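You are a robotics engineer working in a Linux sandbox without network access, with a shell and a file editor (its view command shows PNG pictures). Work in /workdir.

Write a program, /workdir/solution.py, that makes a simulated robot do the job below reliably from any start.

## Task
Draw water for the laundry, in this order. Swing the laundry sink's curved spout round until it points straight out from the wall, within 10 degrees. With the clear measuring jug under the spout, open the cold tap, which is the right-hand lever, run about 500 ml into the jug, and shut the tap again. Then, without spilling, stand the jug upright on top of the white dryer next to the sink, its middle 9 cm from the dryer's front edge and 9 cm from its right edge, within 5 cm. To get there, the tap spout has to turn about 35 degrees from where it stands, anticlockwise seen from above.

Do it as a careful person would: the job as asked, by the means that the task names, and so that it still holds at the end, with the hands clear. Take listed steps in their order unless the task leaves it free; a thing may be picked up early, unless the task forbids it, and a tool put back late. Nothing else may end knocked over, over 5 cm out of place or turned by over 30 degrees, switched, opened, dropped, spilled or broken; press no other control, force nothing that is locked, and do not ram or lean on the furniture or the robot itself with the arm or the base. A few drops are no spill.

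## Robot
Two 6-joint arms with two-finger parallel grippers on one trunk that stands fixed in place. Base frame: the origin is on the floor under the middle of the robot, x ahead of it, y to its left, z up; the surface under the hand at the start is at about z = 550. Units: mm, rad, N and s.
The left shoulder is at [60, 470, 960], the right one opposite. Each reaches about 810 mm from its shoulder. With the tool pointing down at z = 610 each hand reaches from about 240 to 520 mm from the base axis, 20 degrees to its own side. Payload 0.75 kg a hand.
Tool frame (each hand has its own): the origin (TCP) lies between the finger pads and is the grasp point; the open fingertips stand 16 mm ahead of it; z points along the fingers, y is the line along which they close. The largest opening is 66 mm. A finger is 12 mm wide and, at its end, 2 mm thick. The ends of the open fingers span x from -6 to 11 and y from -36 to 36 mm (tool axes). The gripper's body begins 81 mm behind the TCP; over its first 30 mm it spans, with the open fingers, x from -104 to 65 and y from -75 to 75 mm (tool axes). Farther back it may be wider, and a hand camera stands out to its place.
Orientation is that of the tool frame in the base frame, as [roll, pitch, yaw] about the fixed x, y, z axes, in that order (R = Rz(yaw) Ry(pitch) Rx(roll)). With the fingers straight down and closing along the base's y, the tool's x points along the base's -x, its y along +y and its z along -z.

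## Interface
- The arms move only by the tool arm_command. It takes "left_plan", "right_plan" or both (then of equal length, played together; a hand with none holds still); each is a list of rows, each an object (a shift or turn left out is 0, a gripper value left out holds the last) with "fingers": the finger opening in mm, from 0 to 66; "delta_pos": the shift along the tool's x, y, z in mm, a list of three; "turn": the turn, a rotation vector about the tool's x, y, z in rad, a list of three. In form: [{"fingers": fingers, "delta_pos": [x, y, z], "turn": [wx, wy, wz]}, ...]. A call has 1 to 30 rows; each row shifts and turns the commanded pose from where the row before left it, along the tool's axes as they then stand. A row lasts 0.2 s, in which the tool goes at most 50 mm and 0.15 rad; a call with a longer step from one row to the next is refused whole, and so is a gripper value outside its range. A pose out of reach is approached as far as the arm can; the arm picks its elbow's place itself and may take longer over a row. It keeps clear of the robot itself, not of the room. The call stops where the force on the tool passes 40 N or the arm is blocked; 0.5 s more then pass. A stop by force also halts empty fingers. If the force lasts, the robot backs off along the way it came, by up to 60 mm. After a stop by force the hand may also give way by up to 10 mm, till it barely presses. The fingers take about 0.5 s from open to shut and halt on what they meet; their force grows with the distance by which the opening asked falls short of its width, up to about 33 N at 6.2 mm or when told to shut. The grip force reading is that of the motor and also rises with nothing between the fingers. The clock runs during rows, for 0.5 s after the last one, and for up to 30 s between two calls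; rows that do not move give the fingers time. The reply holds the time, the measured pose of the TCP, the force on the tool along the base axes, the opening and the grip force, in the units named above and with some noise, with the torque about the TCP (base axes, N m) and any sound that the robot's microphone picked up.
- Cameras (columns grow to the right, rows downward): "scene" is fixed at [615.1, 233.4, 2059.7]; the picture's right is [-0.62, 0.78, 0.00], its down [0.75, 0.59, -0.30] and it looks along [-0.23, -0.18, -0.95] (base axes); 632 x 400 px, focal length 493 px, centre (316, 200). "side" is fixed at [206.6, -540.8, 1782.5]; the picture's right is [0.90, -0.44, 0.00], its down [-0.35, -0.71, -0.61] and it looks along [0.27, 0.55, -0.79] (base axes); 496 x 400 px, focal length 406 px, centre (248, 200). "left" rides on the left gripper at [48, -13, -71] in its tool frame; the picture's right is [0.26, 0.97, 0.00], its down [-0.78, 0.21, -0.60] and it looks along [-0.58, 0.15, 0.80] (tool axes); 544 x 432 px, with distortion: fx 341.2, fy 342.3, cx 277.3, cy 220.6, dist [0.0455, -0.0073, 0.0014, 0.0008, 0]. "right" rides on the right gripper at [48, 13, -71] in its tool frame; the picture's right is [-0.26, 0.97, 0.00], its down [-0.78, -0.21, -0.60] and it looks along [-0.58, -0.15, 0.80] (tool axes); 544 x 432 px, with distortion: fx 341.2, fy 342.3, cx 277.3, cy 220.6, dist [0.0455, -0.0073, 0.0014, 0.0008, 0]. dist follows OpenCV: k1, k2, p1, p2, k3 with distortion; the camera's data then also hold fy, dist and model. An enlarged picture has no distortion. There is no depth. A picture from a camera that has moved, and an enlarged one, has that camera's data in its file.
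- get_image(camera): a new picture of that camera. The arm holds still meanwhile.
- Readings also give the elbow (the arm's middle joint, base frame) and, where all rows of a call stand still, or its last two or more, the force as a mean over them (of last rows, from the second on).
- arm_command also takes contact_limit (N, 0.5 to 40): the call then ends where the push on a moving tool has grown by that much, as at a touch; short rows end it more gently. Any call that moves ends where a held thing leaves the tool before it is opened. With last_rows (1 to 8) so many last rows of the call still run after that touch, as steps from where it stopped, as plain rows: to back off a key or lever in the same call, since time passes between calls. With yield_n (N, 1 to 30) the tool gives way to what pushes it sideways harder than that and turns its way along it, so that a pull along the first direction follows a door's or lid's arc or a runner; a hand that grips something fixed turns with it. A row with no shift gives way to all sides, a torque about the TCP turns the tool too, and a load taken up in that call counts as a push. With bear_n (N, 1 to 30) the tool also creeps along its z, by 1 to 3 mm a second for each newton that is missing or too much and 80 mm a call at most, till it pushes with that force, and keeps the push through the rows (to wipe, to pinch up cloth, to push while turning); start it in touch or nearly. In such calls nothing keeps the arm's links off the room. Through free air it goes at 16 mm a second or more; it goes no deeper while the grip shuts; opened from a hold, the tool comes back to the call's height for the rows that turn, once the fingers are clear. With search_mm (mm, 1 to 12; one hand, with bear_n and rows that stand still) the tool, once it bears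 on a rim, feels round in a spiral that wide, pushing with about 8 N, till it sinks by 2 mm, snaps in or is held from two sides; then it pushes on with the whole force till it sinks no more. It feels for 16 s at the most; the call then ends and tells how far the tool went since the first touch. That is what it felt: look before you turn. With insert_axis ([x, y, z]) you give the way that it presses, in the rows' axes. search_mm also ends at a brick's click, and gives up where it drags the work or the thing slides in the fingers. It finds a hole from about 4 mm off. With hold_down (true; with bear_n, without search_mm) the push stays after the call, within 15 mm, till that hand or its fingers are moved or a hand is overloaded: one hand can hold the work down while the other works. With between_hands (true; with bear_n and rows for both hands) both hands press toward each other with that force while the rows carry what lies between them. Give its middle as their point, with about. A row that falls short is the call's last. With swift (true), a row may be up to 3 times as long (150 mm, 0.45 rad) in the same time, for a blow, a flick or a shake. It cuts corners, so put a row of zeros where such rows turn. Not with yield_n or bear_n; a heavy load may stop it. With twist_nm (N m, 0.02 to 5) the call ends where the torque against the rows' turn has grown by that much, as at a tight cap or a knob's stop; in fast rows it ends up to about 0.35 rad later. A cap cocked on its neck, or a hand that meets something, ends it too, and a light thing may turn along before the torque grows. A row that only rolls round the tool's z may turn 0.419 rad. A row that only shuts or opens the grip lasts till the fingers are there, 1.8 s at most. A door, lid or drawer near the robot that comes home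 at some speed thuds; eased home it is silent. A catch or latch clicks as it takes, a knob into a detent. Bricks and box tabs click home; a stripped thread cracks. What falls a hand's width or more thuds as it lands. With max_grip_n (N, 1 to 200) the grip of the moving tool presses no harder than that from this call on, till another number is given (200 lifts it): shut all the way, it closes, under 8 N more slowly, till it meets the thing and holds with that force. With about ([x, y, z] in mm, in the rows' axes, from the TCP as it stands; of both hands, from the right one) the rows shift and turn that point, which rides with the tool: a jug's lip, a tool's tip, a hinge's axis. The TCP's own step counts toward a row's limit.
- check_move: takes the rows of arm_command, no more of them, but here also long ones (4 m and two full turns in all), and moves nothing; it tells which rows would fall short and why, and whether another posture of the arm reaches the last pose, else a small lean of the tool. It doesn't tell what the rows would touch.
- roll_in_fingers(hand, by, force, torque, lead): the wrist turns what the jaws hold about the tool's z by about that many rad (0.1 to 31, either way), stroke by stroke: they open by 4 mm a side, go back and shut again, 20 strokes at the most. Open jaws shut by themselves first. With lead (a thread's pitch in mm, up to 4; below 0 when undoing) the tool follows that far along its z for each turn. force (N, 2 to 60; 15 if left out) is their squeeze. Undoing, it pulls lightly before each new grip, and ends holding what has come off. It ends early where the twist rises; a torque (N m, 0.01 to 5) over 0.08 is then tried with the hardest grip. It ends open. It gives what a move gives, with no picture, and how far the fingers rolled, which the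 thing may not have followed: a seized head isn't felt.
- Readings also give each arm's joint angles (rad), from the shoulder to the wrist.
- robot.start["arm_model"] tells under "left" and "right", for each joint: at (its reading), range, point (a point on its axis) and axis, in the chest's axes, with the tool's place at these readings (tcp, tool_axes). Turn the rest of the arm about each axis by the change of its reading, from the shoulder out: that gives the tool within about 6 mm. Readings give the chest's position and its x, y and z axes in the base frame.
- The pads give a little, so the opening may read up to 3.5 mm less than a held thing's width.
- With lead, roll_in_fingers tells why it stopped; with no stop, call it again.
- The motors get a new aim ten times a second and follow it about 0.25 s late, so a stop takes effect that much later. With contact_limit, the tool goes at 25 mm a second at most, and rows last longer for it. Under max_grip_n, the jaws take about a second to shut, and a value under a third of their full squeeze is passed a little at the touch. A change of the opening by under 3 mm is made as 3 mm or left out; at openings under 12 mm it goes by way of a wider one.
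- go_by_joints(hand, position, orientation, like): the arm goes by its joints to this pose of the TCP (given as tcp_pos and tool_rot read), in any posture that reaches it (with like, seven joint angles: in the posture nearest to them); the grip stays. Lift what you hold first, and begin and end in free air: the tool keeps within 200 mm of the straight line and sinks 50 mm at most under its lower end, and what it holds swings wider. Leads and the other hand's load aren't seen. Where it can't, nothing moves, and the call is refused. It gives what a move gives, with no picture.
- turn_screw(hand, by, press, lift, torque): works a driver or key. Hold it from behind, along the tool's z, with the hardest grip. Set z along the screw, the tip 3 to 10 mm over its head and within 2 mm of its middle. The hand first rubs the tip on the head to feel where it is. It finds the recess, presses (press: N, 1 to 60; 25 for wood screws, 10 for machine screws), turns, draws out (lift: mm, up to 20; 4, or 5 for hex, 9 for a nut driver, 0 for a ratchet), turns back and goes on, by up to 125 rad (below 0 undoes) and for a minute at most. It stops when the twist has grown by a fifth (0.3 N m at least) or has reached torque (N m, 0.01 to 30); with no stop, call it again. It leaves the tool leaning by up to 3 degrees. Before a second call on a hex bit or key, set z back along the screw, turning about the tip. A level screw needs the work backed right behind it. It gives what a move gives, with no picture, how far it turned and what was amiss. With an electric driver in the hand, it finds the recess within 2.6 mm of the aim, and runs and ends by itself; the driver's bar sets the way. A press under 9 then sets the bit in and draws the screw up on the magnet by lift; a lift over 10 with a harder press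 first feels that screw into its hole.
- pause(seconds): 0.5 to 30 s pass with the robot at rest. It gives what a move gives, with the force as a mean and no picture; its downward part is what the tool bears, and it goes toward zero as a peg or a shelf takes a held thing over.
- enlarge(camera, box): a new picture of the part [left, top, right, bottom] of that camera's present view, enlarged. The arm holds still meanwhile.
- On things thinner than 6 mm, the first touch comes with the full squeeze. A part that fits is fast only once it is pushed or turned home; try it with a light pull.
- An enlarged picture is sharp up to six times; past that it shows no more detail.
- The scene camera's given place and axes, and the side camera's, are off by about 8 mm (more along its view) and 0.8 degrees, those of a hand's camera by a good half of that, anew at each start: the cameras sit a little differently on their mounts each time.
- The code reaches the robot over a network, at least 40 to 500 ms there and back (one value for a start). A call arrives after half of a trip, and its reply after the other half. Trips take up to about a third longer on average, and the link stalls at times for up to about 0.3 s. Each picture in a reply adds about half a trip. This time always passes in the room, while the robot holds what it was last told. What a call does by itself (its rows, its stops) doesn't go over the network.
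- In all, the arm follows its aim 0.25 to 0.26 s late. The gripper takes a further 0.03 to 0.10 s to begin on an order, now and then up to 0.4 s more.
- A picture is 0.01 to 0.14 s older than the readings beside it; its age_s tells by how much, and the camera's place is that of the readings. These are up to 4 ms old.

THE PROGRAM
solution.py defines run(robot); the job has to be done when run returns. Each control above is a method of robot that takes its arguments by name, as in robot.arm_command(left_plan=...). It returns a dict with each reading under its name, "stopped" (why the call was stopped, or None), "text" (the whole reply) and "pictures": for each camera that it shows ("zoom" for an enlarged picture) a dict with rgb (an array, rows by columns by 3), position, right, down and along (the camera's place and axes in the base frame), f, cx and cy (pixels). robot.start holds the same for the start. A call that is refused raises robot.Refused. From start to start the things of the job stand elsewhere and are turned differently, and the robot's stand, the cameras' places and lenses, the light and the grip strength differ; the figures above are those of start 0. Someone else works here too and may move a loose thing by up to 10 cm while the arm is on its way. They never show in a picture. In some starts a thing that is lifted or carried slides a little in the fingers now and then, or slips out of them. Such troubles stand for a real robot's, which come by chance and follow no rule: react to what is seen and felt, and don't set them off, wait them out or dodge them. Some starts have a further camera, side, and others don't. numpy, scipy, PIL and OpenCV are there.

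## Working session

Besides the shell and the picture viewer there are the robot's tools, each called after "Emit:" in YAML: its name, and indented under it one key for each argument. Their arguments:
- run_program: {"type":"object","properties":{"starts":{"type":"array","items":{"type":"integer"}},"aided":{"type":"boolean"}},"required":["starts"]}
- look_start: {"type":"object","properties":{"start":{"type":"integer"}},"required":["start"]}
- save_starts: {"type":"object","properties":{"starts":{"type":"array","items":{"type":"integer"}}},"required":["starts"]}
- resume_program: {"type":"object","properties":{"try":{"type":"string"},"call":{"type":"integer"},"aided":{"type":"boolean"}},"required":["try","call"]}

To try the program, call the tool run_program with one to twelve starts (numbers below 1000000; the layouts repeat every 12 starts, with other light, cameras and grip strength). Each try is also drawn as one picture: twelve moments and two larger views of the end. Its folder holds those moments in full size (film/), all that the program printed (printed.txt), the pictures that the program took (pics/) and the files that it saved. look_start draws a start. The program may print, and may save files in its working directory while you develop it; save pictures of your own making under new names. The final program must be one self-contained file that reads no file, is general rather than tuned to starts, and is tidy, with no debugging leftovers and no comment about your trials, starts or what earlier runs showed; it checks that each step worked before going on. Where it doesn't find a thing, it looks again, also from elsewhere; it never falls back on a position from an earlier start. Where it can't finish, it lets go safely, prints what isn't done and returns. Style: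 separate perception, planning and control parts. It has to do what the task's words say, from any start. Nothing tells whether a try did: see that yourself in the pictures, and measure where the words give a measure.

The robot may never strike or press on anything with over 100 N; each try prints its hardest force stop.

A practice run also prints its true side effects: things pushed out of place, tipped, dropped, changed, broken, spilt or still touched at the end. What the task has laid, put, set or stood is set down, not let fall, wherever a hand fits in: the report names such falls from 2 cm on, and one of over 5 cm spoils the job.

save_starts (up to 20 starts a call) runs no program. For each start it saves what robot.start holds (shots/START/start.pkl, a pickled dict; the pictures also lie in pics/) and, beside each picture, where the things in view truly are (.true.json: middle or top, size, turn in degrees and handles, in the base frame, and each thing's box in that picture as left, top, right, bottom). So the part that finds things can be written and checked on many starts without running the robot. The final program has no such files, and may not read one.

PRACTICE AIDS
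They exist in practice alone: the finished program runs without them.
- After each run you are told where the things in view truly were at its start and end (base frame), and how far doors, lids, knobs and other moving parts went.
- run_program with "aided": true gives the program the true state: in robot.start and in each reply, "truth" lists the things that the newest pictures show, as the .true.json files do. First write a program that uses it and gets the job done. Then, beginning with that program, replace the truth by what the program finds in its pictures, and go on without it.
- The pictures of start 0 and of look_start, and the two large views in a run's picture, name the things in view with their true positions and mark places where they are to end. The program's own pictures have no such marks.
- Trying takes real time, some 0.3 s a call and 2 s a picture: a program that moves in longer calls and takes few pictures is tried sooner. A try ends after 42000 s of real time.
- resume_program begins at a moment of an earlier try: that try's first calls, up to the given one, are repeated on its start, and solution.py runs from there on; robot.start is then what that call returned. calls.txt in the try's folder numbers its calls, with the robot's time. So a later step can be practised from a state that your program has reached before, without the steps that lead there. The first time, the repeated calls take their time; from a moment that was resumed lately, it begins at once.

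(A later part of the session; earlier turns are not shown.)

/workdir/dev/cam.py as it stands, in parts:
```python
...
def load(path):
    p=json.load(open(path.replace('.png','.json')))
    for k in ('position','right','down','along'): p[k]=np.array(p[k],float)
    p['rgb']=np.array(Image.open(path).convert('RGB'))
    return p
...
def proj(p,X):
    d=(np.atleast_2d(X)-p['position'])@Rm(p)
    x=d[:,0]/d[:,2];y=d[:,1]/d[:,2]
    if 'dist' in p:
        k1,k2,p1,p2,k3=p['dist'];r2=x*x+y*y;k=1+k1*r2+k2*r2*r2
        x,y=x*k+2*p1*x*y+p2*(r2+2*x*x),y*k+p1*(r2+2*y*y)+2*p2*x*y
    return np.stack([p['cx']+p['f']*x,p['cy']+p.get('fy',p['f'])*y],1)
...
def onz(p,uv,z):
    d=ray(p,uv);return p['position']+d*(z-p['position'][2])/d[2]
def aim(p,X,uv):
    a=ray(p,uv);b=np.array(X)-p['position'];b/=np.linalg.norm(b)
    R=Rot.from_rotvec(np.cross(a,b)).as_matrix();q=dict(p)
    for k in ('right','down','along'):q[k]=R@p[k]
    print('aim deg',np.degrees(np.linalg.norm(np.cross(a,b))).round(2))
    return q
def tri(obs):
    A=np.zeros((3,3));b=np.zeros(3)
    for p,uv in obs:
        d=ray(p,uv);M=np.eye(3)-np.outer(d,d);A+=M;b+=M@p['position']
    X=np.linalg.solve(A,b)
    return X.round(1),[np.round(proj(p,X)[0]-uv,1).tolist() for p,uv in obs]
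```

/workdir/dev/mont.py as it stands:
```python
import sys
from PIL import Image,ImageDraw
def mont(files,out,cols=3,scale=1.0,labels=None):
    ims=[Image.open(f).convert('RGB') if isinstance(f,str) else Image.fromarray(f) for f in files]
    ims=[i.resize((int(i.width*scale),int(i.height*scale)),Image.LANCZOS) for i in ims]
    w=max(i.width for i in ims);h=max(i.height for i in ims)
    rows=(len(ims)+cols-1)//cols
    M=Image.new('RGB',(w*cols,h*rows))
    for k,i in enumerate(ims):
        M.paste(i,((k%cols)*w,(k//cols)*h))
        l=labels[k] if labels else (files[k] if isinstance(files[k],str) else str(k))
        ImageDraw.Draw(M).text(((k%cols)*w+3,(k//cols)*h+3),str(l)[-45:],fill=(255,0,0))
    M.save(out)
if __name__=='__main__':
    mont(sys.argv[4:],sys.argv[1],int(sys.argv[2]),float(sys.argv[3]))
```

View /workdir/dev/m.png

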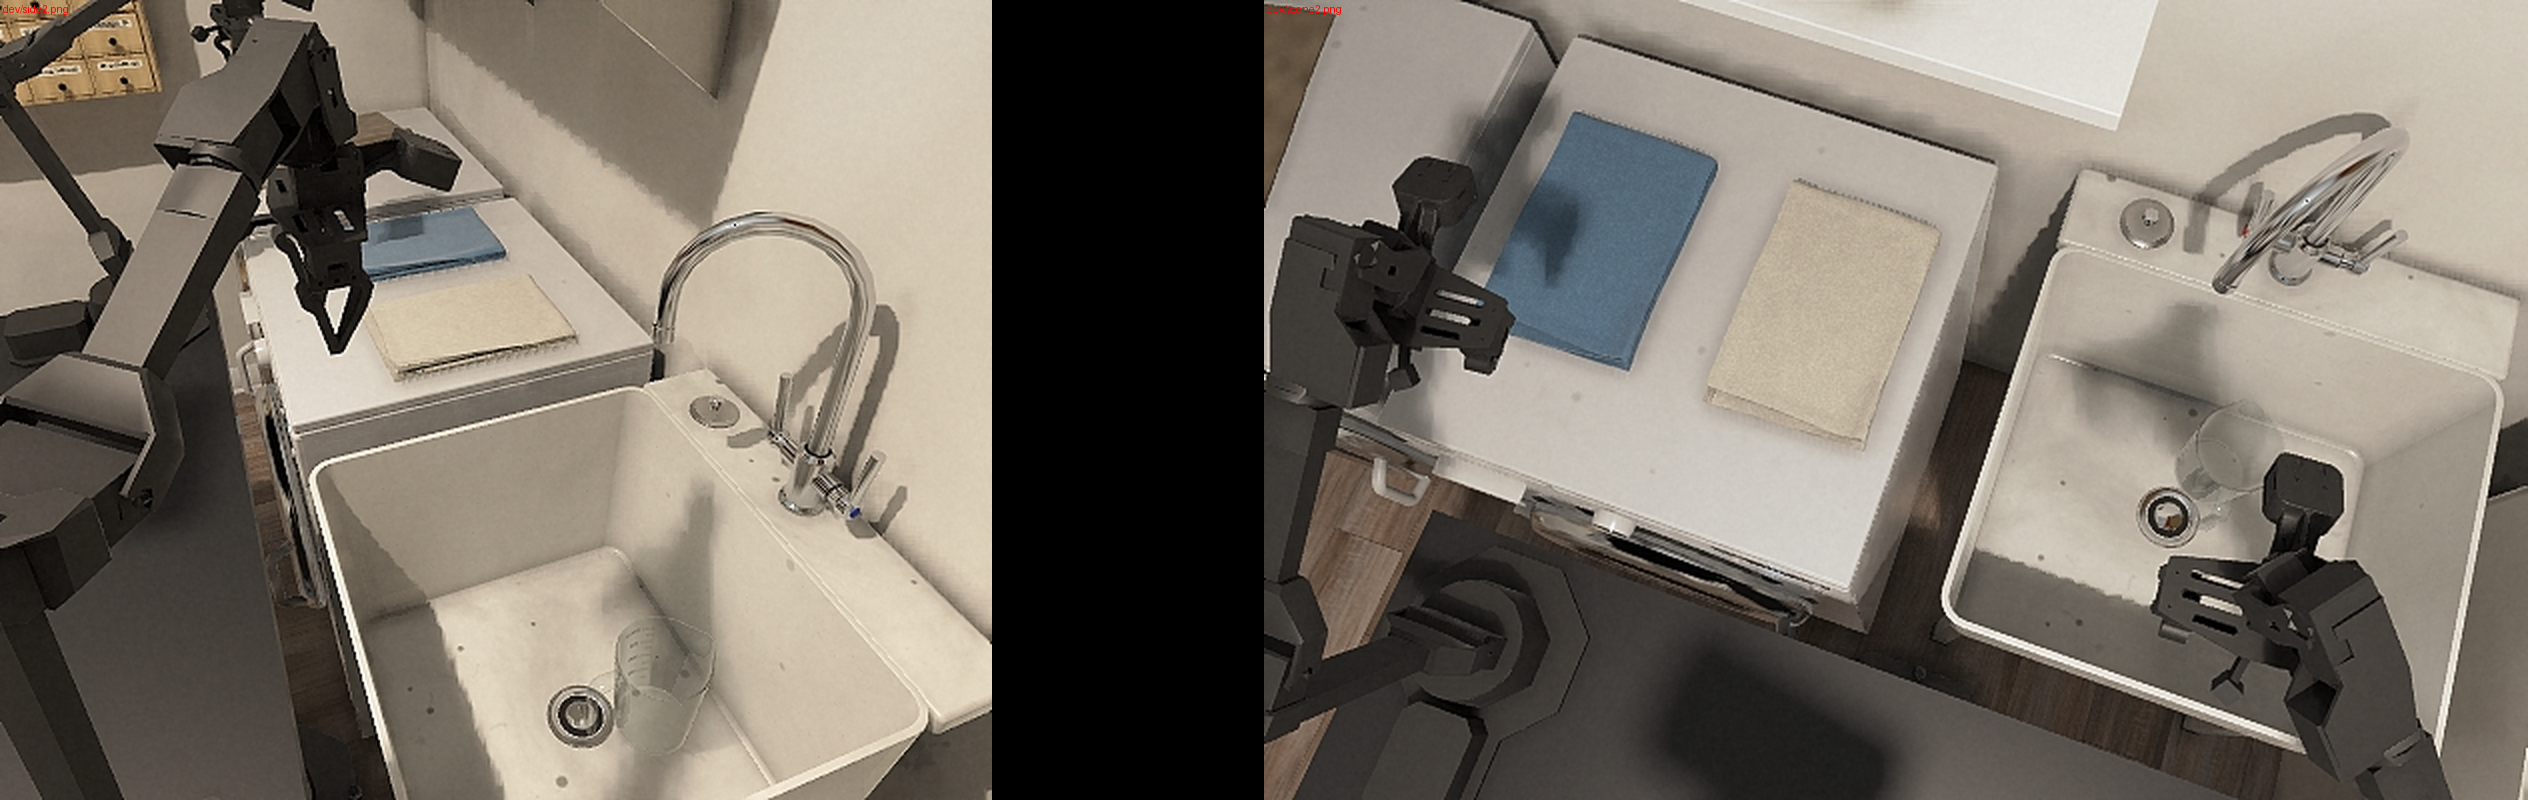

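```bash
cd /workdir; cat > dev/t2.py <<'E'
import sys; sys.path.insert(0,'dev')
from cam import *
np.set_printoptions(precision=1,suppress=True)
d='runs/002_start2/pics/'
P=[797,-270,950]
def fix(z,f,uv):
    q=aim(load(d+z),P,uv);p=load(d+f)
    for k in ('right','down','along'):p[k]=q[k]
    return p
a=fix('001_zoom.png','000_side.png',(241,193));b=fix('003_zoom.png','000_scene.png',(323,212))
S=lambda x,y:((x-1264)/2,y/2)
A=lambda x,y:(x/2,y/2)
print('drain',tri([(a,A(581,715)),(b,S(2168,516))]))
print('plug',tri([(a,A(714,411)),(b,S(2146,223))]))
print('rim FL',tri([(a,A(312,468)),(b,S(1944,615))]))
print('rim BL',tri([(a,A(640,390)),(b,S(2060,250))]))
print('rim BR',tri([(a,A(925,720)),(b,S(2500,385))]))
print('floor BL',tri([(a,A(618,548)),(b,S(2048,357))]))
print('dryer FR',tri([(a,A(296,433)),(b,S(1850,590))]))
print('dryer BR',tri([(a,A(655,345)),(b,S(1997,162))]))
for n,uv in dict(l=(2000,425),l2=(1960,545),f=(2050,668),f2=(2200,722),r=(2480,560),b=(2300,312),ledgeBL=(2080,170),ledgeBR=(2520,298)).items(): print(n,onz(b,S(*uv),870))
for n,uv in dict(bl=(2048,357),br=(2362,457),l=(1985,540)).items(): print(n,onz(b,S(*uv),550))
print('shelf',[onz(b,S(2117,129),z) for z in (1400,1420)])
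print('table',[onz(b,S(1700,600),z) for z in (800,850)],[onz(a,A(270,600),z) for z in (800,850)])
E
python3 dev/t2.py
```

```text
aim deg 0.48
aim deg 0.36
drain (array([ 533. , -265.5,  561.3]), [[-0.6, 0.3], [0.2, -0.6]])
plug (array([799.8, -85.9, 869.1]), [[-0.0, 0.0], [0.0, -0.0]])
rim FL (array([264.9,   0.5, 865.5]), [[-2.2, 0.8], [0.7, -2.4]])
rim BL (array([736.8,   4.8, 857.1]), [[-0.6, 0.3], [0.4, -0.7]])
rim BR (array([ 727.1, -536.3,  870. ]), [[2.0, -0.7], [-1.0, 1.2]])
floor BL (array([710.7, -31.1, 569.2]), [[-1.4, 0.6], [0.7, -1.4]])
dryer FR (array([259.4, 111.3, 836.7]), [[-2.1, 0.7], [0.8, -2.5]])
dryer BR (array([834.8, 119.2, 841.5]), [[0.6, -0.3], [-0.4, 0.7]])
l [488.4   7.6 870. ]
l2 [338.7   7.9 870. ]
f [ 243.  -127.1  870. ]
f2 [ 242.3 -295.6  870. ]
r [ 515.6 -550.6  870. ]
b [ 744.6 -293.7  870. ]
ledgeBL [843.9  13.  870. ]
ledgeBR [ 850.9 -543.   870. ]
bl [713.  -30.9 550. ]
br [ 715.2 -517.2  550. ]
l [412.5 -25.7 550. ]
shelf [array([ 558.1,   -2. , 1400. ]), array([ 544.6,   -1.5, 1420. ])]
table [array([187.3, 277.8, 800. ]), array([185.4, 266.9, 850. ])] [array([ 188.6, -128.8,  800. ]), array([ 191. , -171.3,  850. ])]
```

```bash
cd /workdir; cat > dev/kin.py <<'E'
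import numpy as np, pickle
from scipy.spatial.transform import Rotation as Rot
def rv(v): return Rot.from_rotvec(v).as_matrix()
def lg(R): return Rot.from_matrix(R).as_rotvec()
def rpy(a): return Rot.from_euler('xyz',a).as_matrix()
def unit(v): v=np.array(v,float); return v/np.linalg.norm(v)
def Rz(d): return rv([0,0,np.radians(d)])
def Ry(d): return rv([0,np.radians(d),0])
DOWN=np.diag([-1.,1,-1])
def tool(heading,tilt,roll=0):
    "tilt from straight down toward heading (deg); roll about tool z"
    return Rz(heading)@Ry(-tilt)@DOWN@Rz(roll)
class Kin:
    def __init__(s,start,hand):
        m=start['arm_model'][hand]; c=np.array(start['chest position'])
        s.q0=np.array(m['at']); s.lim=np.array(m['range']); s.pt=np.array(m['point'])+c
        s.ax=np.array(m['axis']); n=np.linalg.norm(s.ax,axis=1); s.ax[n>0]/=n[n>0,None]
        s.tcp=np.array(m['tcp'])+c; u,_,vt=np.linalg.svd(np.array(m['tool_axes']).T); s.R0=u@vt
    def fk(s,q):
        R=np.eye(3);t=np.zeros(3);P=[];A=[]
        for i in range(7):
            P.append(R@s.pt[i]+t);A.append(R@s.ax[i])
            E=rv(s.ax[i]*(q[i]-s.q0[i])); t=t+R@(s.pt[i]-E@s.pt[i]); R=R@E
        return R@s.tcp+t,R@s.R0,np.array(P),np.array(A)
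    def ik(s,p,R,q,it=60):
        q=np.array(q,float)
        for _ in range(it):
            pp,RR,P,A=s.fk(q); e=np.r_[p-pp,200*lg(R@RR.T)]
            if np.linalg.norm(e)<0.05: break
            J=np.r_[np.cross(A,pp-P).T,200*A.T]
            dq=J.T@np.linalg.solve(J@J.T+25*np.eye(6),e); dq*=min(1,0.3/(np.abs(dq).max()+1e-9))
            q=np.clip(q+dq,s.lim[:,0],s.lim[:,1])
        return q,np.linalg.norm(e)
if __name__=='__main__':
    np.set_printoptions(precision=2,suppress=True)
    st=pickle.load(open('shots/2/start.pkl','rb'));K=Kin(st,'right')
    def show(n,p,R,q=None):
        q,e=K.ik(np.array(p,float),R,K.q0 if q is None else q,200);_,_,P,A=K.fk(q)
        print(n,'err %.1f'%e,np.degrees(q).round(0),'elbow',P[3].round(0),'wrist',P[5].round(0),'reach %.0f'%np.linalg.norm(P[5]-P[1]));return q
    print(np.linalg.norm(K.pt[3]-K.pt[1]),np.linalg.norm(K.pt[5]-K.pt[3]),np.linalg.norm(K.tcp-K.pt[5]))
    for t in (45,60,75,90):
        show(f'spout0 {t}',[641,-161,1100],tool(0,t));show(f'spout1 {t}',[607,-270,1100],tool(0,t))
    for t in (55,60,70,80,90):
        show(f'lever {t}',[797,-291,990],tool(10,t));show(f'lever open {t}',[740,-291,960],tool(10,t))
    for t in (0,20,40,60):
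        show(f'jug {t}',[590,-175,675],tool(25,t))
    for t in (45,55,65,75):
        show(f'goal {t}',[340+50,250-20,975],tool(65,t));show(f'goal handle {t}',[340-29,250-74,950],tool(68,t))
E
python3 dev/kin.py
```

```text
305.864299976313 299.9933499262942 199.7091384989681
spout0 45 err 0.6 [ 35.  51.   0.  11. -24.  79.  31.] elbow [ 282. -314. 1102.] wrist [ 499. -161. 1241.] reach 606
spout1 45 err 0.0 [ 26.  19.   0.  68. -23.  54.  33.] elbow [ 197. -402. 1225.] wrist [ 466. -270. 1241.] reach 533
spout0 60 err 0.0 [ 37.  33.   0.  53. -44.  49.  53.] elbow [ 229. -342. 1180.] wrist [ 468. -161. 1200.] reach 565
spout1 60 err 0.0 [ 28.  13.   0.  84. -46.  35.  55.] elbow [ 172. -410. 1238.] wrist [ 434. -270. 1200.] reach 487
spout0 75 err 0.0 [ 39.  29.   0.  68. -76.  38.  83.] elbow [ 216. -346. 1192.] wrist [ 448. -161. 1152.] reach 532
spout1 75 err 0.0 [ 29.  12.   0.  95. -90.  28.  99.] elbow [ 165. -411. 1241.] wrist [ 414. -270. 1152.] reach 450
spout0 90 err 0.0 [  39.   31.    0.   76. -110.   42.  116.] elbow [ 218. -342. 1188.] wrist [ 441. -161. 1100.] reach 510
spout1 90 err 0.0 [  30.   15.    0.  102. -128.   39.  135.] elbow [ 175. -404. 1236.] wrist [ 407. -270. 1100.] reach 425
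lever 55 err 8.0 [15. 70.  0.  2. -5. 53.  5.] elbow [ 352. -394. 1008.] wrist [ 628. -322. 1102.] reach 604
lever open 55 err 0.0 [ 16.  43.   0.  60. -13.  23.  15.] elbow [ 298. -401. 1140.] wrist [ 579. -319. 1075.] reach 552
lever 60 err 0.0 [15. 59.  0. 27. -7. 35.  8.] elbow [ 337. -397. 1066.] wrist [ 627. -321. 1090.] reach 600
lever open 60 err 0.0 [ 16.  42.   0.  65. -22.  15.  24.] elbow [ 294. -402. 1145.] wrist [ 570. -321. 1060.] reach 540
lever 70 err 0.0 [ 15.  52.   0.  45. -20.  14.  21.] elbow [ 325. -400. 1096.] wrist [ 612. -324. 1058.] reach 580
lever open 70 err 0.0 [  16.   41.    0.   73. -118.    7.  121.] elbow [ 291. -401. 1148.] wrist [ 555. -324. 1029.] reach 521
lever 80 err 0.0 [  15.   52.    0.   53. -132.    7.  133.] elbow [ 323. -400. 1100.] wrist [ 603. -325. 1025.] reach 566
lever open 80 err 0.0 [  17.   42.    0.   77. -161.   20.  163.] elbow [ 296. -400. 1142.] wrist [ 546. -325.  995.] reach 509
lever 90 err 0.0 [  15.   54.    0.   56. -165.   20.  166.] elbow [ 327. -399. 1091.] wrist [ 600. -326.  990.] reach 560
lever open 90 err 0.0 [  17.   46.    0.   78. -168.   35.  170.] elbow [ 305. -397. 1128.] wrist [ 543. -326.  960.] reach 504
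jug 0 err 56.5 [29. 70.  0. 19.  0. 78.  4.] elbow [ 324. -323. 1007.] wrist [ 586. -177. 1010.] reach 604
jug 20 err 0.0 [30. 64.  0. 62. -3. 34.  7.] elbow [ 317. -324. 1039.] wrist [ 528. -204.  863.] reach 547
jug 40 err 0.0 [  30.   60.    0.   81. -100.    3.  104.] elbow [ 310. -325. 1060.] wrist [ 474. -229.  828.] reach 497
jug 60 err 0.0 [  31.   63.    0.   89. -171.   33.  175.] elbow [ 314. -319. 1041.] wrist [ 433. -248.  775.] reach 472
goal 45 err 45.2 [65. 70.  0.  2.  0. 63. -0.] elbow [ 189. -197. 1009.] wrist [ 311.   60. 1104.] reach 604
goal handle 45 err 0.0 [69. 45.  0. 52. -1. 38.  1.] elbow [ 151. -233. 1130.] wrist [ 258.   45. 1091.] reach 567
goal 55 err 18.2 [65. 61.  0. 23.  0. 41. -0.] elbow [ 185. -206. 1052.] wrist [ 312.   63. 1085.] reach 603
goal handle 55 err 0.0 [69. 41.  0. 65. -2. 19.  3.] elbow [ 146. -245. 1148.] wrist [ 250.   24. 1065.] reach 540
goal 65 err 0.0 [65. 62.  0. 26.  1. 27. -1.] elbow [ 185. -205. 1047.] wrist [ 314.   66. 1059.] reach 601
goal handle 65 err 0.0 [ 69.  40.   0.  74. -29.   2.  29.] elbow [ 145. -249. 1154.] wrist [ 243.    8. 1035.] reach 517
goal 75 err 0.0 [65. 57.  0. 42.  3.  6. -3.] elbow [ 182. -213. 1073.] wrist [ 309.   55. 1027.] reach 585
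goal handle 75 err 1.8 [  69.   40.    0.   79. -175.   15.  175.] elbow [ 145. -246. 1150.] wrist [ 239.   -3. 1002.] reach 502
```

```bash
cd /workdir; cat > dev/arm.py <<'E'
import numpy as np
from kin import *
np.set_printoptions(precision=1,suppress=True,linewidth=200)
class Arm:
    def __init__(s,robot,hand,start=None):
        s.robot=robot;s.hand=hand;s.K=Kin(start or robot.start,hand);s.take(robot.start);s.cp=s.p.copy();s.cR=s.R.copy()
    def take(s,r):
        h=s.hand;s.r=r;s.p=np.array(r[h+'_tcp_pos']);s.R=rpy(r[h+'_tool_rot']);s.q=np.array(r[h+'_joint angles'])
        s.w=r[h+'_gripper_width'];s.F=np.array(r[h+'_wrist_force']);s.T=np.array(r[h+'_ft_torque']);s.t=r['clock'];s.gf=r[h+'_finger_force']
    def send(s,rows,**k):
        r=s.robot.arm_command(**{s.hand+'_plan':rows},**k);s.take(r)
        if r['stopped']: print('STOP',r['stopped'])
        return r
    def rows(s,poses,p,R):
        out=[]
        for p2,R2 in poses:
            out.append({'delta_pos':(R.T@(p2-p)).tolist(),'turn':lg(R.T@R2).tolist()});p,R=p2,R2
        return out
    def line(s,p0,R0,p,R,step=40,astep=0.12):
        w=lg(R@R0.T);n=max(1,int(np.ceil(max(np.linalg.norm(p-p0)/step,np.linalg.norm(w)/astep))))
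        return [(p0+(p-p0)*i/n,rv(w*i/n)@R0) for i in range(1,n+1)]
    def show(s,n,p=None,R=None):
        e='' if p is None else f'err {s.p-p} {np.degrees(lg(s.R@R.T))}'
        print(f'{n}: t={s.t} p={s.p} {e} F={s.F} T={s.T.round(2).tolist()} w={s.w} gf={s.gf} q={np.degrees(s.q).round(0)}')
E
cat > solution.py <<'E'
import sys; sys.path.insert(0,'/workdir/dev')
from arm import *
def run(robot):
    A=Arm(robot,'right')
    A.show('start')
    for i in range(4):
        A.send([{}]);A.show('zero')
    for i in range(8):
        A.send([{'delta_pos':[-2,0,0]}]);A.show('x+2')
    for i in range(8):
        A.send([{'delta_pos':[2,0,0]}]);A.show('x-2')
    for i in range(6):
        A.send([{'delta_pos':[0,0,2]}]);A.show('z-2')
    for i in range(6):
        A.send([{'delta_pos':[0,0,-2]}]);A.show('z+2')
    p=np.array([430,-300,950.]);R=tool(25,25)
    A.send(A.rows(A.line(A.p,A.R,p,R),A.p,A.R));A.show('far',p,R)
    for i in range(3):
        A.send([{}]);A.show('zero',p,R)
    for i in range(4):
        A.send(A.rows(A.line(A.p,A.R,p,R),A.p,A.R));A.show('corr',p,R)
    print(A.r['text'])
    r=robot.get_image(camera='right');print(r['text'],list(r))
    r=robot.go_by_joints(hand='right',position=[450,-300,850],orientation=Rot.from_matrix(R).as_euler('xyz').tolist());A.take(r);A.show('gbj',np.array([450,-300,850]),R);print(r['text'][:300])
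    r=robot.get_image(camera='right')
    r=robot.get_image(camera='side')
E
```

```text
(no output)
```

Emit:
run_program:
  starts: [2]

```text
start 2: the program ran to its end; ended at 41 s after 44 calls; force stops 0; side effects: none; picture: runs/003_start2/film.png
truly, at the start (base frame, mm): tap spout middle [733.0, -225.0, 1130.0], turned to -35.0 degrees (shut 0.0, open 60.0); measuring jug middle [595.0, -309.0, 622.0], turned 180.0 degrees; tumble dryer top top [535.0, 410.0, 850.0], turned -90.0 degrees; hand towel middle [552.0, 549.0, 861.0], its own corners [[401.0, 650.0, 853.0], [399.0, 643.0, 859.0], [396.0, 635.0, 864.0], [415.0, 649.0, 870.0]], 26% lying open; tumble dryer program dial middle [236.0, 415.0, 776.0], turned to 0.0 degrees (shut 0.0, open 315.0); tumble dryer water tank middle [318.0, 598.0, 768.0], slid to 0.0 (shut 0.0, open 200.0)
truly, at the end (base frame, mm): tap spout middle [733.0, -225.0, 1130.0], turned to -35.0 degrees (shut 0.0, open 60.0); measuring jug middle [595.0, -309.0, 622.0], turned 180.0 degrees; tumble dryer top top [535.0, 410.0, 850.0], turned -90.0 degrees; cold tap middle [797.0, -334.0, 931.0], turned to 0.0 degrees (shut 0.0, open 85.0); hot tap middle [797.0, -206.0, 931.0], turned to 0.0 degrees (shut 0.0, open 85.0); plug middle [794.0, -89.0, 873.0], turned -90.0 degrees; hand towel middle [552.0, 549.0, 861.0], its own corners [[401.0, 650.0, 853.0], [399.0, 643.0, 859.0], [396.0, 635.0, 864.0], [415.0, 649.0, 870.0]], 26% lying open; tumble dryer program dial middle [236.0, 415.0, 776.0], turned to 0.0 degrees (shut 0.0, open 315.0); tumble dryer water tank middle [318.0, 598.0, 768.0], slid to 0.0 (shut 0.0, open 200.0)
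truly, parts that move: tap spout turns from 0 (shut) to 60 (open) degrees: -35 at the start, -35 to -35 on the way, -35 at the end; tumble dryer program dial turns from 0 (shut) to 315 (open) degrees: 0 at the start, 0 to 0 on the way, 0 at the end; tumble dryer water tank slides from 0 (shut) to 200 (open) mm: 0 at the start, 0 to 0 on the way, 0 at the end; cold tap turns from 0 (shut) to 85 (open) degrees: 0 at the start, 0 to 0 on the way, 0 at the end; hot tap turns from 0 (shut) to 85 (open) degrees: 0 at the start, 0 to 0 on the way, 0 at the end
 -3.   0. 116.   1.  41.  -1.]
zero: t=32.8 p=[ 429.1 -298.6  961.3] err [-0.9  1.4 11.3] [ 0.8 -0.4  0.2] F=[0.9 1.  6.6] T=[-0.19, 0.31, 0.0] w=66.0 gf=0.1 q=[ 25.  -3.   0. 116.   1.  41.  -1.]
zero: t=33.8 p=[ 429.  -298.7  961. ] err [-1.   1.3 11. ] [ 0.8 -0.4  0.2] F=[-0.2  1.1  6.7] T=[-0.13, 0.27, -0.01] w=66.0 gf=0.1 q=[ 25.  -3.   0. 116.   1.  41.  -1.]
zero: t=34.9 p=[ 428.7 -298.8  960.4] err [-1.3  1.2 10.4] [ 0.8 -0.4  0.2] F=[0.  0.7 5.3] T=[-0.18, 0.25, 0.01] w=66.0 gf=0.1 q=[ 25.  -3.   0. 116.   1.  40.  -1.]
corr: t=35.8 p=[ 431.5 -300.2  950.3] err [ 1.5 -0.2  0.3] [ 0.1 -0.2 -0.3] F=[ 0.8 -1.5  5.2] T=[0.02, 0.07, 0.0] w=66.0 gf=0.1 q=[ 25.  -1.   0. 117.   0.  39.  -0.]
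corr: t=36.7 p=[ 431.2 -300.   948.6] err [ 1.2  0.  -1.4] [-0.1 -0.1 -0. ] F=[ 0.4 -1.   5.7] T=[-0.1, 0.11, 0.02] w=66.0 gf=0.0 q=[ 25.  -1.   0. 117.   0.  39.  -1.]
corr: t=37.6 p=[ 430.2 -298.6  947.8] err [ 0.2  1.4 -2.2] [-0.1  0.1  0.2] F=[4.6 1.1 5.6] T=[0.04, -0.04, -0.02] w=66.0 gf=0.0 q=[ 25.  -1.   0. 117.   0.  39.  -1.]
corr: t=38.5 p=[ 429.2 -299.1  946.9] err [-0.8  0.9 -3.1] [-0.3  0.3  0.1] F=[4.9 0.9 1.7] T=[0.08, -0.28, 0.0] w=66.0 gf=0.0 q=[ 25.  -1.   0. 117.   0.  39.  -1.]
clock: 38.5
left_tcp_pos: [300.4, 469.3, 1195.8]
left_tool_rot: [3.138, -0.01, -3.142]
left_wrist_force: [-0.2, -0.4, -0.8]
left_ft_torque: [-0.01, -0.03, -0.03]
left_gripper_width: 66.0
left_finger_force: 0.2
left_joint angles: [0.005, -0.284, 0.0, 1.403, -0.003, 2.035, 0.003]
left_elbow: [33.1, 470.0, 1265.1]
right_tcp_pos: [429.2, -299.1, 946.9]
right_tool_rot: [-3.14, 0.429, -2.702]
right_wrist_force: [4.9, 0.9, 1.7]
right_ft_torque: [0.08, -0.28, 0.0]
right_gripper_width: 66.0
right_finger_force: 0.0
right_joint angles: [0.433, -0.017, 0.0, 2.046, 0.003, 0.686, -0.01]
right_elbow: [109.0, -447.0, 1261.0]
right joints allow a turn about the tool's z of: [2.967, -2.967]
chest position: [-0.1, 0.1, 960.1]
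chest axes: [[1.0, 0.0, 0.0], [0.0, 1.0, 0.0], [0.0, 0.0, 1.0]]
taken ['stopped', 'text', 'taken', 'pictures']
gbj: t=40.1 p=[ 449.7 -298.8  850.9] err [-0.3  1.2  0.9] [-0.2  0.1  0.3] F=[3.2 1.6 6.8] T=[-0.09, 0.28, 0.0] w=66.0 gf=0.0 q=[ 23.  13.   0. 121.   2.  22.  -3.]
clock: 40.1
left_tcp_pos: [300.4, 469.3, 1195.8]
left_tool_rot: [3.138, -0.01, -3.142]
left_wrist_force: [-0.7, 0.9, -0.5]
left_ft_torque: [-0.06, -0.02, -0.06]
left_gripper_width: 66.0
left_finger_force: 0.1
left_joint angles: [0.005, -0.284, 0.0, 1.403, -0.003, 2.035, 0.003]
left_elbow: [33.1, 470
```

```bash
cd /workdir; head -35 runs/003_start2/printed.txt | cut -c1-110; ls runs/003_start2/pics;  python3 dev/mont.py dev/m.png 3 1 runs/003_start2/pics/00[1-9]*.png
```

```text
start: t=0.0 p=[ 286.6 -207.9 1199.8]  F=[-0.6 -0.4 -0.6] T=[0.02, 0.01, 0.0] w=66.0 gf=0.1 q=[ 49.   5.   0. 
zero: t=0.9 p=[ 286.6 -207.9 1199.8]  F=[-1.6 -2.6 -3.3] T=[0.04, 0.07, 0.07] w=66.0 gf=0.1 q=[ 49.   5.   0. 
zero: t=1.8 p=[ 286.6 -207.9 1199.9]  F=[-1.1 -2.7 -3.7] T=[0.08, 0.0, 0.02] w=66.0 gf=0.1 q=[ 49.   5.   0.  
zero: t=2.7 p=[ 286.6 -207.9 1199.9]  F=[-1.1 -1.5 -2.8] T=[0.05, 0.07, 0.02] w=66.0 gf=0.2 q=[ 49.   5.   0. 
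zero: t=3.6 p=[ 286.6 -207.9 1200. ]  F=[-2.  -2.4 -1.9] T=[0.06, 0.03, 0.05] w=66.0 gf=0.1 q=[ 49.   5.   0. 
x+2: t=4.6 p=[ 286.7 -207.9 1200. ]  F=[0.2 2.4 3.5] T=[-0.17, 0.24, -0.02] w=66.0 gf=0.0 q=[ 49.   5.   0.  5
x+2: t=5.5 p=[ 287.7 -208.6 1200.2]  F=[-10.3  -7.8 -12.8] T=[-0.03, 0.07, -0.01] w=66.0 gf=0.0 q=[ 49.   5.  
x+2: t=6.4 p=[ 289.2 -209.7 1201.6]  F=[-12.3 -13.4 -18.3] T=[0.19, -0.13, 0.01] w=66.0 gf=0.0 q=[ 49.   5.   
x+2: t=7.3 p=[ 291.7 -208.8 1201.7]  F=[-13.5 -12.9 -18.6] T=[0.26, -0.17, -0.04] w=66.0 gf=0.1 q=[ 48.   6.  
x+2: t=8.3 p=[ 293.6 -209.3 1202.2]  F=[-13.1 -13.5 -18.1] T=[0.27, -0.18, -0.03] w=66.0 gf=0.1 q=[ 48.   6.  
x+2: t=9.3 p=[ 295.4 -209.  1202.5]  F=[-13.2 -13.4 -17.7] T=[0.23, -0.14, -0.01] w=66.0 gf=0.1 q=[ 48.   6.  
x+2: t=10.2 p=[ 298.1 -209.5 1201.6]  F=[-13.1 -12.4 -18.8] T=[0.18, -0.14, -0.03] w=66.0 gf=0.1 q=[ 48.   7. 
x+2: t=11.1 p=[ 300.5 -209.8 1201.7]  F=[-13.  -11.8 -18.8] T=[0.3, -0.18, -0.05] w=66.0 gf=0.0 q=[ 47.   7.  
x-2: t=12.1 p=[ 300.6 -209.8 1201.8]  F=[-7.  -7.2 -9.2] T=[0.15, -0.09, 0.0] w=66.0 gf=0.1 q=[ 47.   7.   0. 
x-2: t=13.0 p=[ 299.7 -208.8 1201.9]  F=[1.2 0.3 3.3] T=[-0.02, -0.01, 0.07] w=66.0 gf=0.1 q=[ 47.   7.   0.  
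x-2: t=13.9 p=[ 298.9 -208.2 1200.6]  F=[ 8.4  8.  13.1] T=[-0.17, 0.22, 0.03] w=66.0 gf=0.1 q=[ 48.   7.   0.
x-2: t=14.8 p=[ 297.3 -206.9 1198.3]  F=[10.6  8.6 14.7] T=[-0.18, 0.25, 0.06] w=66.0 gf=0.1 q=[ 48.   7.   0.
x-2: t=15.7 p=[ 295.9 -205.9 1195.1]  F=[13.  13.9 16.4] T=[-0.2, 0.24, 0.07] w=66.0 gf=0.0 q=[ 48.   7.   0. 
x-2: t=16.7 p=[ 295.3 -205.2 1194.8]  F=[12.2 12.8 13. ] T=[0.02, 0.1, 0.05] w=66.0 gf=0.0 q=[ 48.   7.   0.  
x-2: t=17.6 p=[ 292.9 -205.1 1194. ]  F=[15.3 16.1 17.2] T=[-0.18, 0.24, 0.05] w=66.0 gf=0.0 q=[ 49.   7.   0.
x-2: t=18.5 p=[ 291.4 -204.8 1193.5]  F=[15.5 16.  17.8] T=[-0.2, 0.25, 0.08] w=66.0 gf=0.1 q=[ 49.   6.   0. 
z-2: t=19.4 p=[ 291.1 -204.8 1192.2]  F=[14.1 14.8 17.7] T=[-0.22, 0.24, 0.06] w=66.0 gf=0.0 q=[ 49.   6.   0.
z-2: t=20.4 p=[ 290.9 -205.  1190.2]  F=[15.3 15.9 17.3] T=[-0.21, 0.23, 0.08] w=66.0 gf=0.0 q=[ 49.   6.   0.
z-2: t=21.3 p=[ 290.8 -204.7 1188.1]  F=[13.8 15.  17.2] T=[-0.24, 0.23, 0.07] w=66.0 gf=0.0 q=[ 49.   6.   0.
z-2: t=22.2 p=[ 290.8 -205.1 1185.2]  F=[13.8 15.7 15.6] T=[-0.2, 0.22, 0.04] w=66.0 gf=0.1 q=[ 49.   5.   0. 
z-2: t=23.1 p=[ 290.9 -204.8 1183.8]  F=[14.1 15.5 16.3] T=[-0.2, 0.24, 0.05] w=66.0 gf=0.1 q=[ 49.   5.   0. 
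z-2: t=24.1 p=[ 290.6 -204.9 1181.4]  F=[13.4 14.4 15.4] T=[-0.23, 0.22, 0.07] w=66.0 gf=0.1 q=[ 49.   5.   0.
z+2: t=25.0 p=[ 290.2 -205.4 1181.5]  F=[ 4.3  3.1 -3. ] T=[0.27, -0.19, 0.07] w=66.0 gf=0.1 q=[ 49.   5.   0.
z+2: t=25.9 p=[ 289.3 -206.4 1184.1]  F=[ -1.7  -3.  -11.9] T=[0.27, -0.16, 0.07] w=66.0 gf=0.1 q=[ 49.   5.  
z+2: t=26.8 p=[ 288.8 -207.2 1187.8]  F=[ -4.   -4.9 -11.7] T=[0.24, -0.18, 0.03] w=66.0 gf=0.1 q=[ 49.   5.  
z+2: t=27.7 p=[ 288.  -207.6 1190.6]  F=[ -5.1  -5.9 -13.6] T=[0.28, -0.17, 0.06] w=66.0 gf=0.1 q=[ 49.   5.  
z+2: t=28.7 p=[ 287.4 -208.5 1195.9]  F=[ -6.8  -9.2 -14.9] T=[0.26, -0.17, 0.03] w=66.0 gf=0.0 q=[ 49.   5.  
z+2: t=29.6 p=[ 286.6 -209.3 1197.6]  F=[ -6.8  -9.4 -15.9] T=[0.25, -0.21, 0.06] w=66.0 gf=0.1 q=[ 49.   5.  
far: t=31.9 p=[ 428.6 -298.4  962.1] err [-1.4  1.6 12.1] [ 0.7 -0.4  0.2] F=[1.4 1.2 6.8] T=[-0.11, 0.13, 0.0
zero: t=32.8 p=[ 429.1 -298.6  961.3] err [-0.9  1.4 11.3] [ 0.8 -0.4  0.2] F=[0.9 1.  6.6] T=[-0.19, 0.31, 0.
000_left.json
000_left.png
000_right.json
000_right.png
000_scene.json
000_scene.png
000_side.json
000_side.png
048_right.json
048_right.png
050_right.json
050_right.png
051_side.json
051_side.pngTraceback (most recent call last):
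  File "/workdir/dev/mont.py", line 15, in <module>
    mont(sys.argv[4:],sys.argv[1],int(sys.argv[2]),float(sys.argv[3]))
    ~~~~^^^^^^^^^^^^^^^^^^^^^^^^^^^^^^^^^^^^^^^^^^^^^^^^^^^^^^^^^^^^^^
  File "/workdir/dev/mont.py", line 4, in mont
    ims=[Image.open(f).convert('RGB') if isinstance(f,str) else Image.fromarray(f) for f in files]
         ~~~~~~~~~~^^^
    fp = builtins.open(filename, "rb")
FileNotFoundError: [Errno 2] No such file or directory: 'runs/003_start2/pics/00[1-9]*.png'
```

View /workdir/dev/m.png

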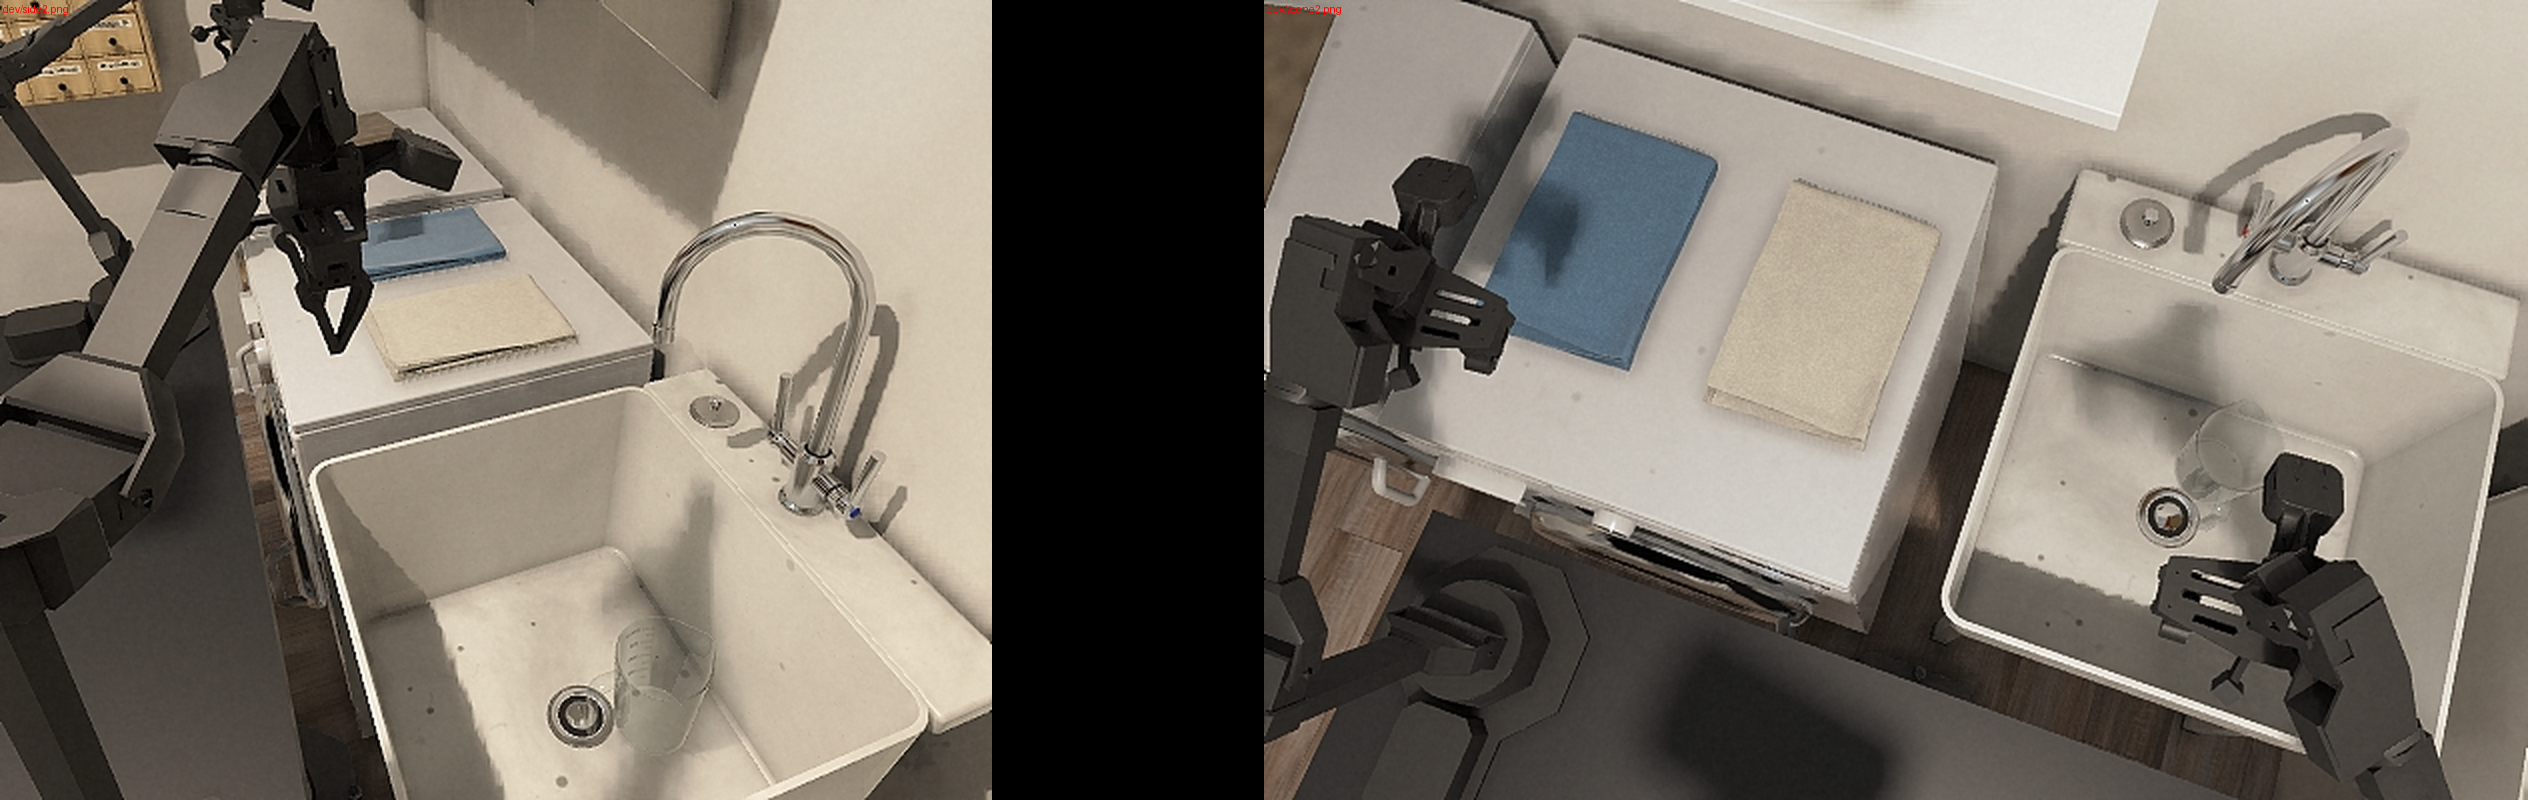

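```bash
cd /workdir; cat >> dev/arm.py <<'E'
    def path(s,poses,fingers=None,**k):
        rows=s.rows(poses,s.cp,s.cR)
        if fingers is not None: rows[0]['fingers']=fingers
        for i in range(0,len(rows),30):
            r=s.send(rows[i:i+30],**k)
            if r['stopped']:
                s.cp,s.cR=s.p.copy(),s.R.copy();return r
        s.cp,s.cR=poses[-1];return r
    def move(s,p,R=None,step=40,astep=0.12,fix=0,name=None,**k):
        p=np.array(p,float);R=s.cR if R is None else R
        r=s.path(s.line(s.cp,s.cR,p,R,step,astep),**k)
        for _ in range(fix):
            e=p-s.p;w=lg(R@s.R.T)
            if np.linalg.norm(e)<1.5: break
            r=s.path(s.line(s.cp,s.cR,s.cp+e,rv(w)@s.cR,step,astep))
        if name: s.show(name,p,R)
        return r
    def gbj(s,p,R,like=None,name=None):
        k={} if like is None else {'like':[float(x) for x in like]}
        r=s.robot.go_by_joints(hand=s.hand,position=[float(x) for x in p],orientation=Rot.from_matrix(R).as_euler('xyz').tolist(),**k);s.take(r)
        s.cp,s.cR=np.array(p,float),R
        if name: s.show(name,s.cp,R)
    def grip(s,w,n=3,**k):
        return s.send([{'fingers':w}]+[{}]*(n-1),**k)
def thing(r,name):
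    for t in r.get('truth',[]):
        if t['name']==name: return t
def zoomat(robot,cam,pic,X,size):
    import cam as C
    c=C.proj(pic,np.array(X,float))[0];z=(np.array(X)-pic['position'])@pic['along'];h=size*pic['f']/z/2
    H,W=pic['rgb'].shape[:2];a=W/H
    box=[int(max(0,c[0]-h*a)),int(max(0,c[1]-h)),int(min(W,c[0]+h*a)),int(min(H,c[1]+h))]
    return robot.enlarge(camera=cam,box=box)
def campose(A,X,heading,tilt):
    R=tool(heading,tilt);off=np.array([48,13 if A.hand=='right' else -13,-71.]);return np.array(X)-R@off,R
E
cat > solution.py <<'E'
import sys; sys.path.insert(0,'/workdir/dev')
from arm import *
def run(robot):
    A=Arm(robot,'right');L=Arm(robot,'left');S=robot.start['pictures']
    P=np.array(thing(robot.start,'tap spout')['pivot'])
    at=lambda a:np.array([P[0]-190*np.cos(np.radians(a)),P[1]-190*np.sin(np.radians(a)),1100])
    R=tool(10,65)
    A.move(at(-35)-R[:,2]*90,R,fix=1,name='pre');robot.get_image(camera='right')
    A.move(at(-35),R,step=15,fix=1,name='at');robot.get_image(camera='right');zoomat(robot,'side',S['side'],at(-35),300)
    A.grip(0,max_grip_n=10);A.show('grip')
    for a in range(-28,1,7):
        A.move(at(a),step=8,name=f'arc{a}');print(thing(robot.get_image(camera='right'),'tap spout')['now'])
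    A.move(at(0),step=8,fix=2,name='fix')
    A.grip(66);print(thing(robot.get_image(camera='right'),'tap spout')['now'])
    A.move(at(0)-R[:,2]*110,R,step=20,name='back');robot.get_image(camera='right')
    p,R=campose(L,[385,-10,1000],-50,20);L.move([330,200,1100],R);L.move(p,R,name='left')
    r=robot.get_image(camera='left');J=thing(r,'measuring jug')['centre'];zoomat(robot,'left',r['pictures']['left'],J,230)
    R=tool(5,65);G=P+[0,-72,40]
    A.move([520,P[1]-110,1060],R,name='via')
    A.move(G-R[:,2]*80,R,fix=1,name='prelever',fingers=40);r=robot.get_image(camera='right');print(thing(r,'cold tap'))
    zoomat(robot,'side',S['side'],G,400)
E
```

```text
(no output)
```

Emit:
run_program:
  starts: [8]
  aided: true

```text
start 8: the program ran to its end; ended at 34 s after 34 calls; force stops 0; side effects: none; picture: runs/004_start8/film.png
truly, at the start (base frame, mm): tap spout middle [733.0, -225.0, 1130.0], turned to -35.0 degrees (shut 0.0, open 60.0); measuring jug middle [615.0, -270.0, 622.0], turned 180.0 degrees; tumble dryer top top [535.0, 410.0, 850.0], turned -90.0 degrees; hand towel middle [552.0, 548.0, 861.0], its own corners [[401.0, 650.0, 853.0], [399.0, 643.0, 859.0], [397.0, 635.0, 864.0], [415.0, 649.0, 870.0]], 26% lying open; tumble dryer program dial middle [236.0, 415.0, 776.0], turned to 0.0 degrees (shut 0.0, open 315.0); tumble dryer water tank middle [318.0, 598.0, 768.0], slid to 0.0 (shut 0.0, open 200.0)
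truly, at the end (base frame, mm): tap spout middle [719.0, -274.0, 1130.0], turned to 2.6 degrees (shut 0.0, open 60.0); measuring jug middle [615.0, -270.0, 622.0], turned 180.0 degrees; tumble dryer top top [535.0, 410.0, 850.0], turned -90.0 degrees; cold tap middle [797.0, -334.0, 931.0], turned to 0.0 degrees (shut 0.0, open 85.0); hot tap middle [797.0, -206.0, 931.0], turned to 0.0 degrees (shut 0.0, open 85.0); hand towel middle [552.0, 248.0, 861.0], its own corners [[401.0, 350.0, 853.0], [399.0, 343.0, 859.0], [396.0, 335.0, 864.0], [415.0, 349.0, 870.0]], 26% lying open; plug middle [814.0, -50.0, 873.0], turned -90.0 degrees
truly, parts that move: tap spout turns from 0 (shut) to 60 (open) degrees: -35 at the start, -35 to 3 on the way, 2.6 at the end; tumble dryer program dial turns from 0 (shut) to 315 (open) degrees: 0 at the start, 0 to 0 on the way, 0 at the end; tumble dryer water tank slides from 0 (shut) to 200 (open) mm: 0 at the start, 0 to 0 on the way, 0 at the end; hot tap turns from 0 (shut) to 85 (open) degrees: 0 at the start, 0 to 0 on the way, 0 at the end; cold tap turns from 0 (shut) to 85 (open) degrees: 0 at the start, 0 to 0 on the way, 0 at the end
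pre: t=3.8 p=[ 560.4 -175.3 1138.9] err [-0.6 -0.1  0.9] [ 0.3 -0.3 -0.1] F=[1.1 2.1 5.7] T=[-0.12, 0.27, -0.28] w=65.9 gf=0.0 q=[ 39.  11.   0.  83. -51.  35.  58.]
at: t=6.6 p=[ 642.5 -160.8 1100.4] err [1.1 0.2 0.4] [-0.2  0.3  0.1] F=[-15.8 -10.   -3.3] T=[-0.12, 0.24, -0.23] w=65.9 gf=0.0 q=[ 34.  27.   0.  65. -43.  33.  49.]
grip: t=11.4 p=[ 642.8 -158.7 1101.1]  F=[-11.1  -6.   -0.3] T=[-0.07, -0.04, -0.08] w=20.3 gf=8.8 q=[ 34.  28.   0.  65. -43.  32.  49.]
arc-28: t=12.8 p=[ 631.6 -177.6 1099.2] err [ 2.4  3.2 -0.8] [-0.5 -0.1  0.3] F=[15.3 11.9  7.7] T=[-0.11, 0.22, -0.18] w=20.3 gf=9.2 q=[ 33.  23.   0.  73. -47.  29.  53.]
-27.0
arc-21: t=14.2 p=[ 622.6 -199.4 1097.5] err [ 3.   2.5 -2.5] [-0.6  0.1  0.3] F=[15.8  9.4  8.5] T=[-0.07, 0.22, -0.17] w=20.3 gf=9.0 q=[ 32.  19.   0.  79. -49.  26.  54.]
-19.9
arc-14: t=15.5 p=[ 616.2 -221.2 1095.9] err [ 3.6  2.8 -4.1] [-0.5  0.2  0.1] F=[15.3 11.1  5. ] T=[-0.16, 0.11, -0.18] w=19.9 gf=8.9 q=[ 30.  16.   0.  84. -49.  24.  55.]
-13.0
arc-7: t=16.9 p=[ 612.1 -243.8 1094.6] err [ 3.7  3.  -5.4] [-0.4  0.4  0.2] F=[16.4 10.6  4.4] T=[-0.18, 0.11, -0.14] w=20.3 gf=8.6 q=[ 27.  13.   0.  88. -47.  21.  52.]
-6.1
arc0: t=18.3 p=[ 610.5 -266.3 1093.7] err [ 3.5  3.7 -6.3] [-0.3  0.5  0.2] F=[16.7 10.3  3.9] T=[-0.15, 0.14, -0.16] w=20.3 gf=9.3 q=[ 25.  11.   0.  91. -44.  19.  49.]
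0.7
fix: t=21.1 p=[ 609.7 -274.3 1093.8] err [ 2.7 -4.3 -6.2] [-0.4  0.5 -0.5] F=[24.8  4.3 -3.1] T=[0.33, -0.35, 0.28] w=20.3 gf=9.5 q=[ 24.  11.   0.  92. -45.  18.  50.]
3.0
back: t=24.5 p=[ 514.8 -286.7 1137.6] err [ 6.   0.6 -8.9] [-0.3  0.8 -0.3] F=[13.3  7.1  1.6] T=[0.1, -0.25, 0.2] w=65.5 gf=0.0 q=[ 29.  -8.   0. 105. -43.  26.  48.]
left: t=29.4 p=[440.6 -52.4 943.6] err [ 1.   2.4 -6.1] [ 0.8  0.2 -0. ] F=[-5.4  7.9  0.3] T=[-0.32, -0.15, -0.07] w=65.9 gf=0.0 q=[54. 61.  0. 14. -2. 86.  4.]
via: t=31.1 p=[ 520.5 -379.4 1062.3] err [0.5 0.6 2.3] [ 0.7 -0.  -0.3] F=[4.6 2.7 2.1] T=[-0.04, 0.02, -0.28] w=65.5 gf=0.1 q=[ 15.  -8.   0. 122. -78.   9.  83.]
prelever: t=33.9 p=[ 725.4 -348.7 1024. ] err [ 0.6 -0.4  0.2] [ 0.2  0.1 -0.1] F=[-18.   -5.7   0.3] T=[0.08, -0.17, 0.13] w=41.7 gf=0.1 q=[ 12.  31.   0.  74. -33.  12.  36.]
{'name': 'cold tap', 'centre': [797.0, -334.0, 931.0], 'handles': [[797.0, -342.0, 975.0]], 'moves': 'turns', 'axis': [0.0, -1.0, 0.0], 'pivot': [797.0, -311.0, 910.0], 'now': 0.0, 'shut_open': [0.0, 85.0]}
```

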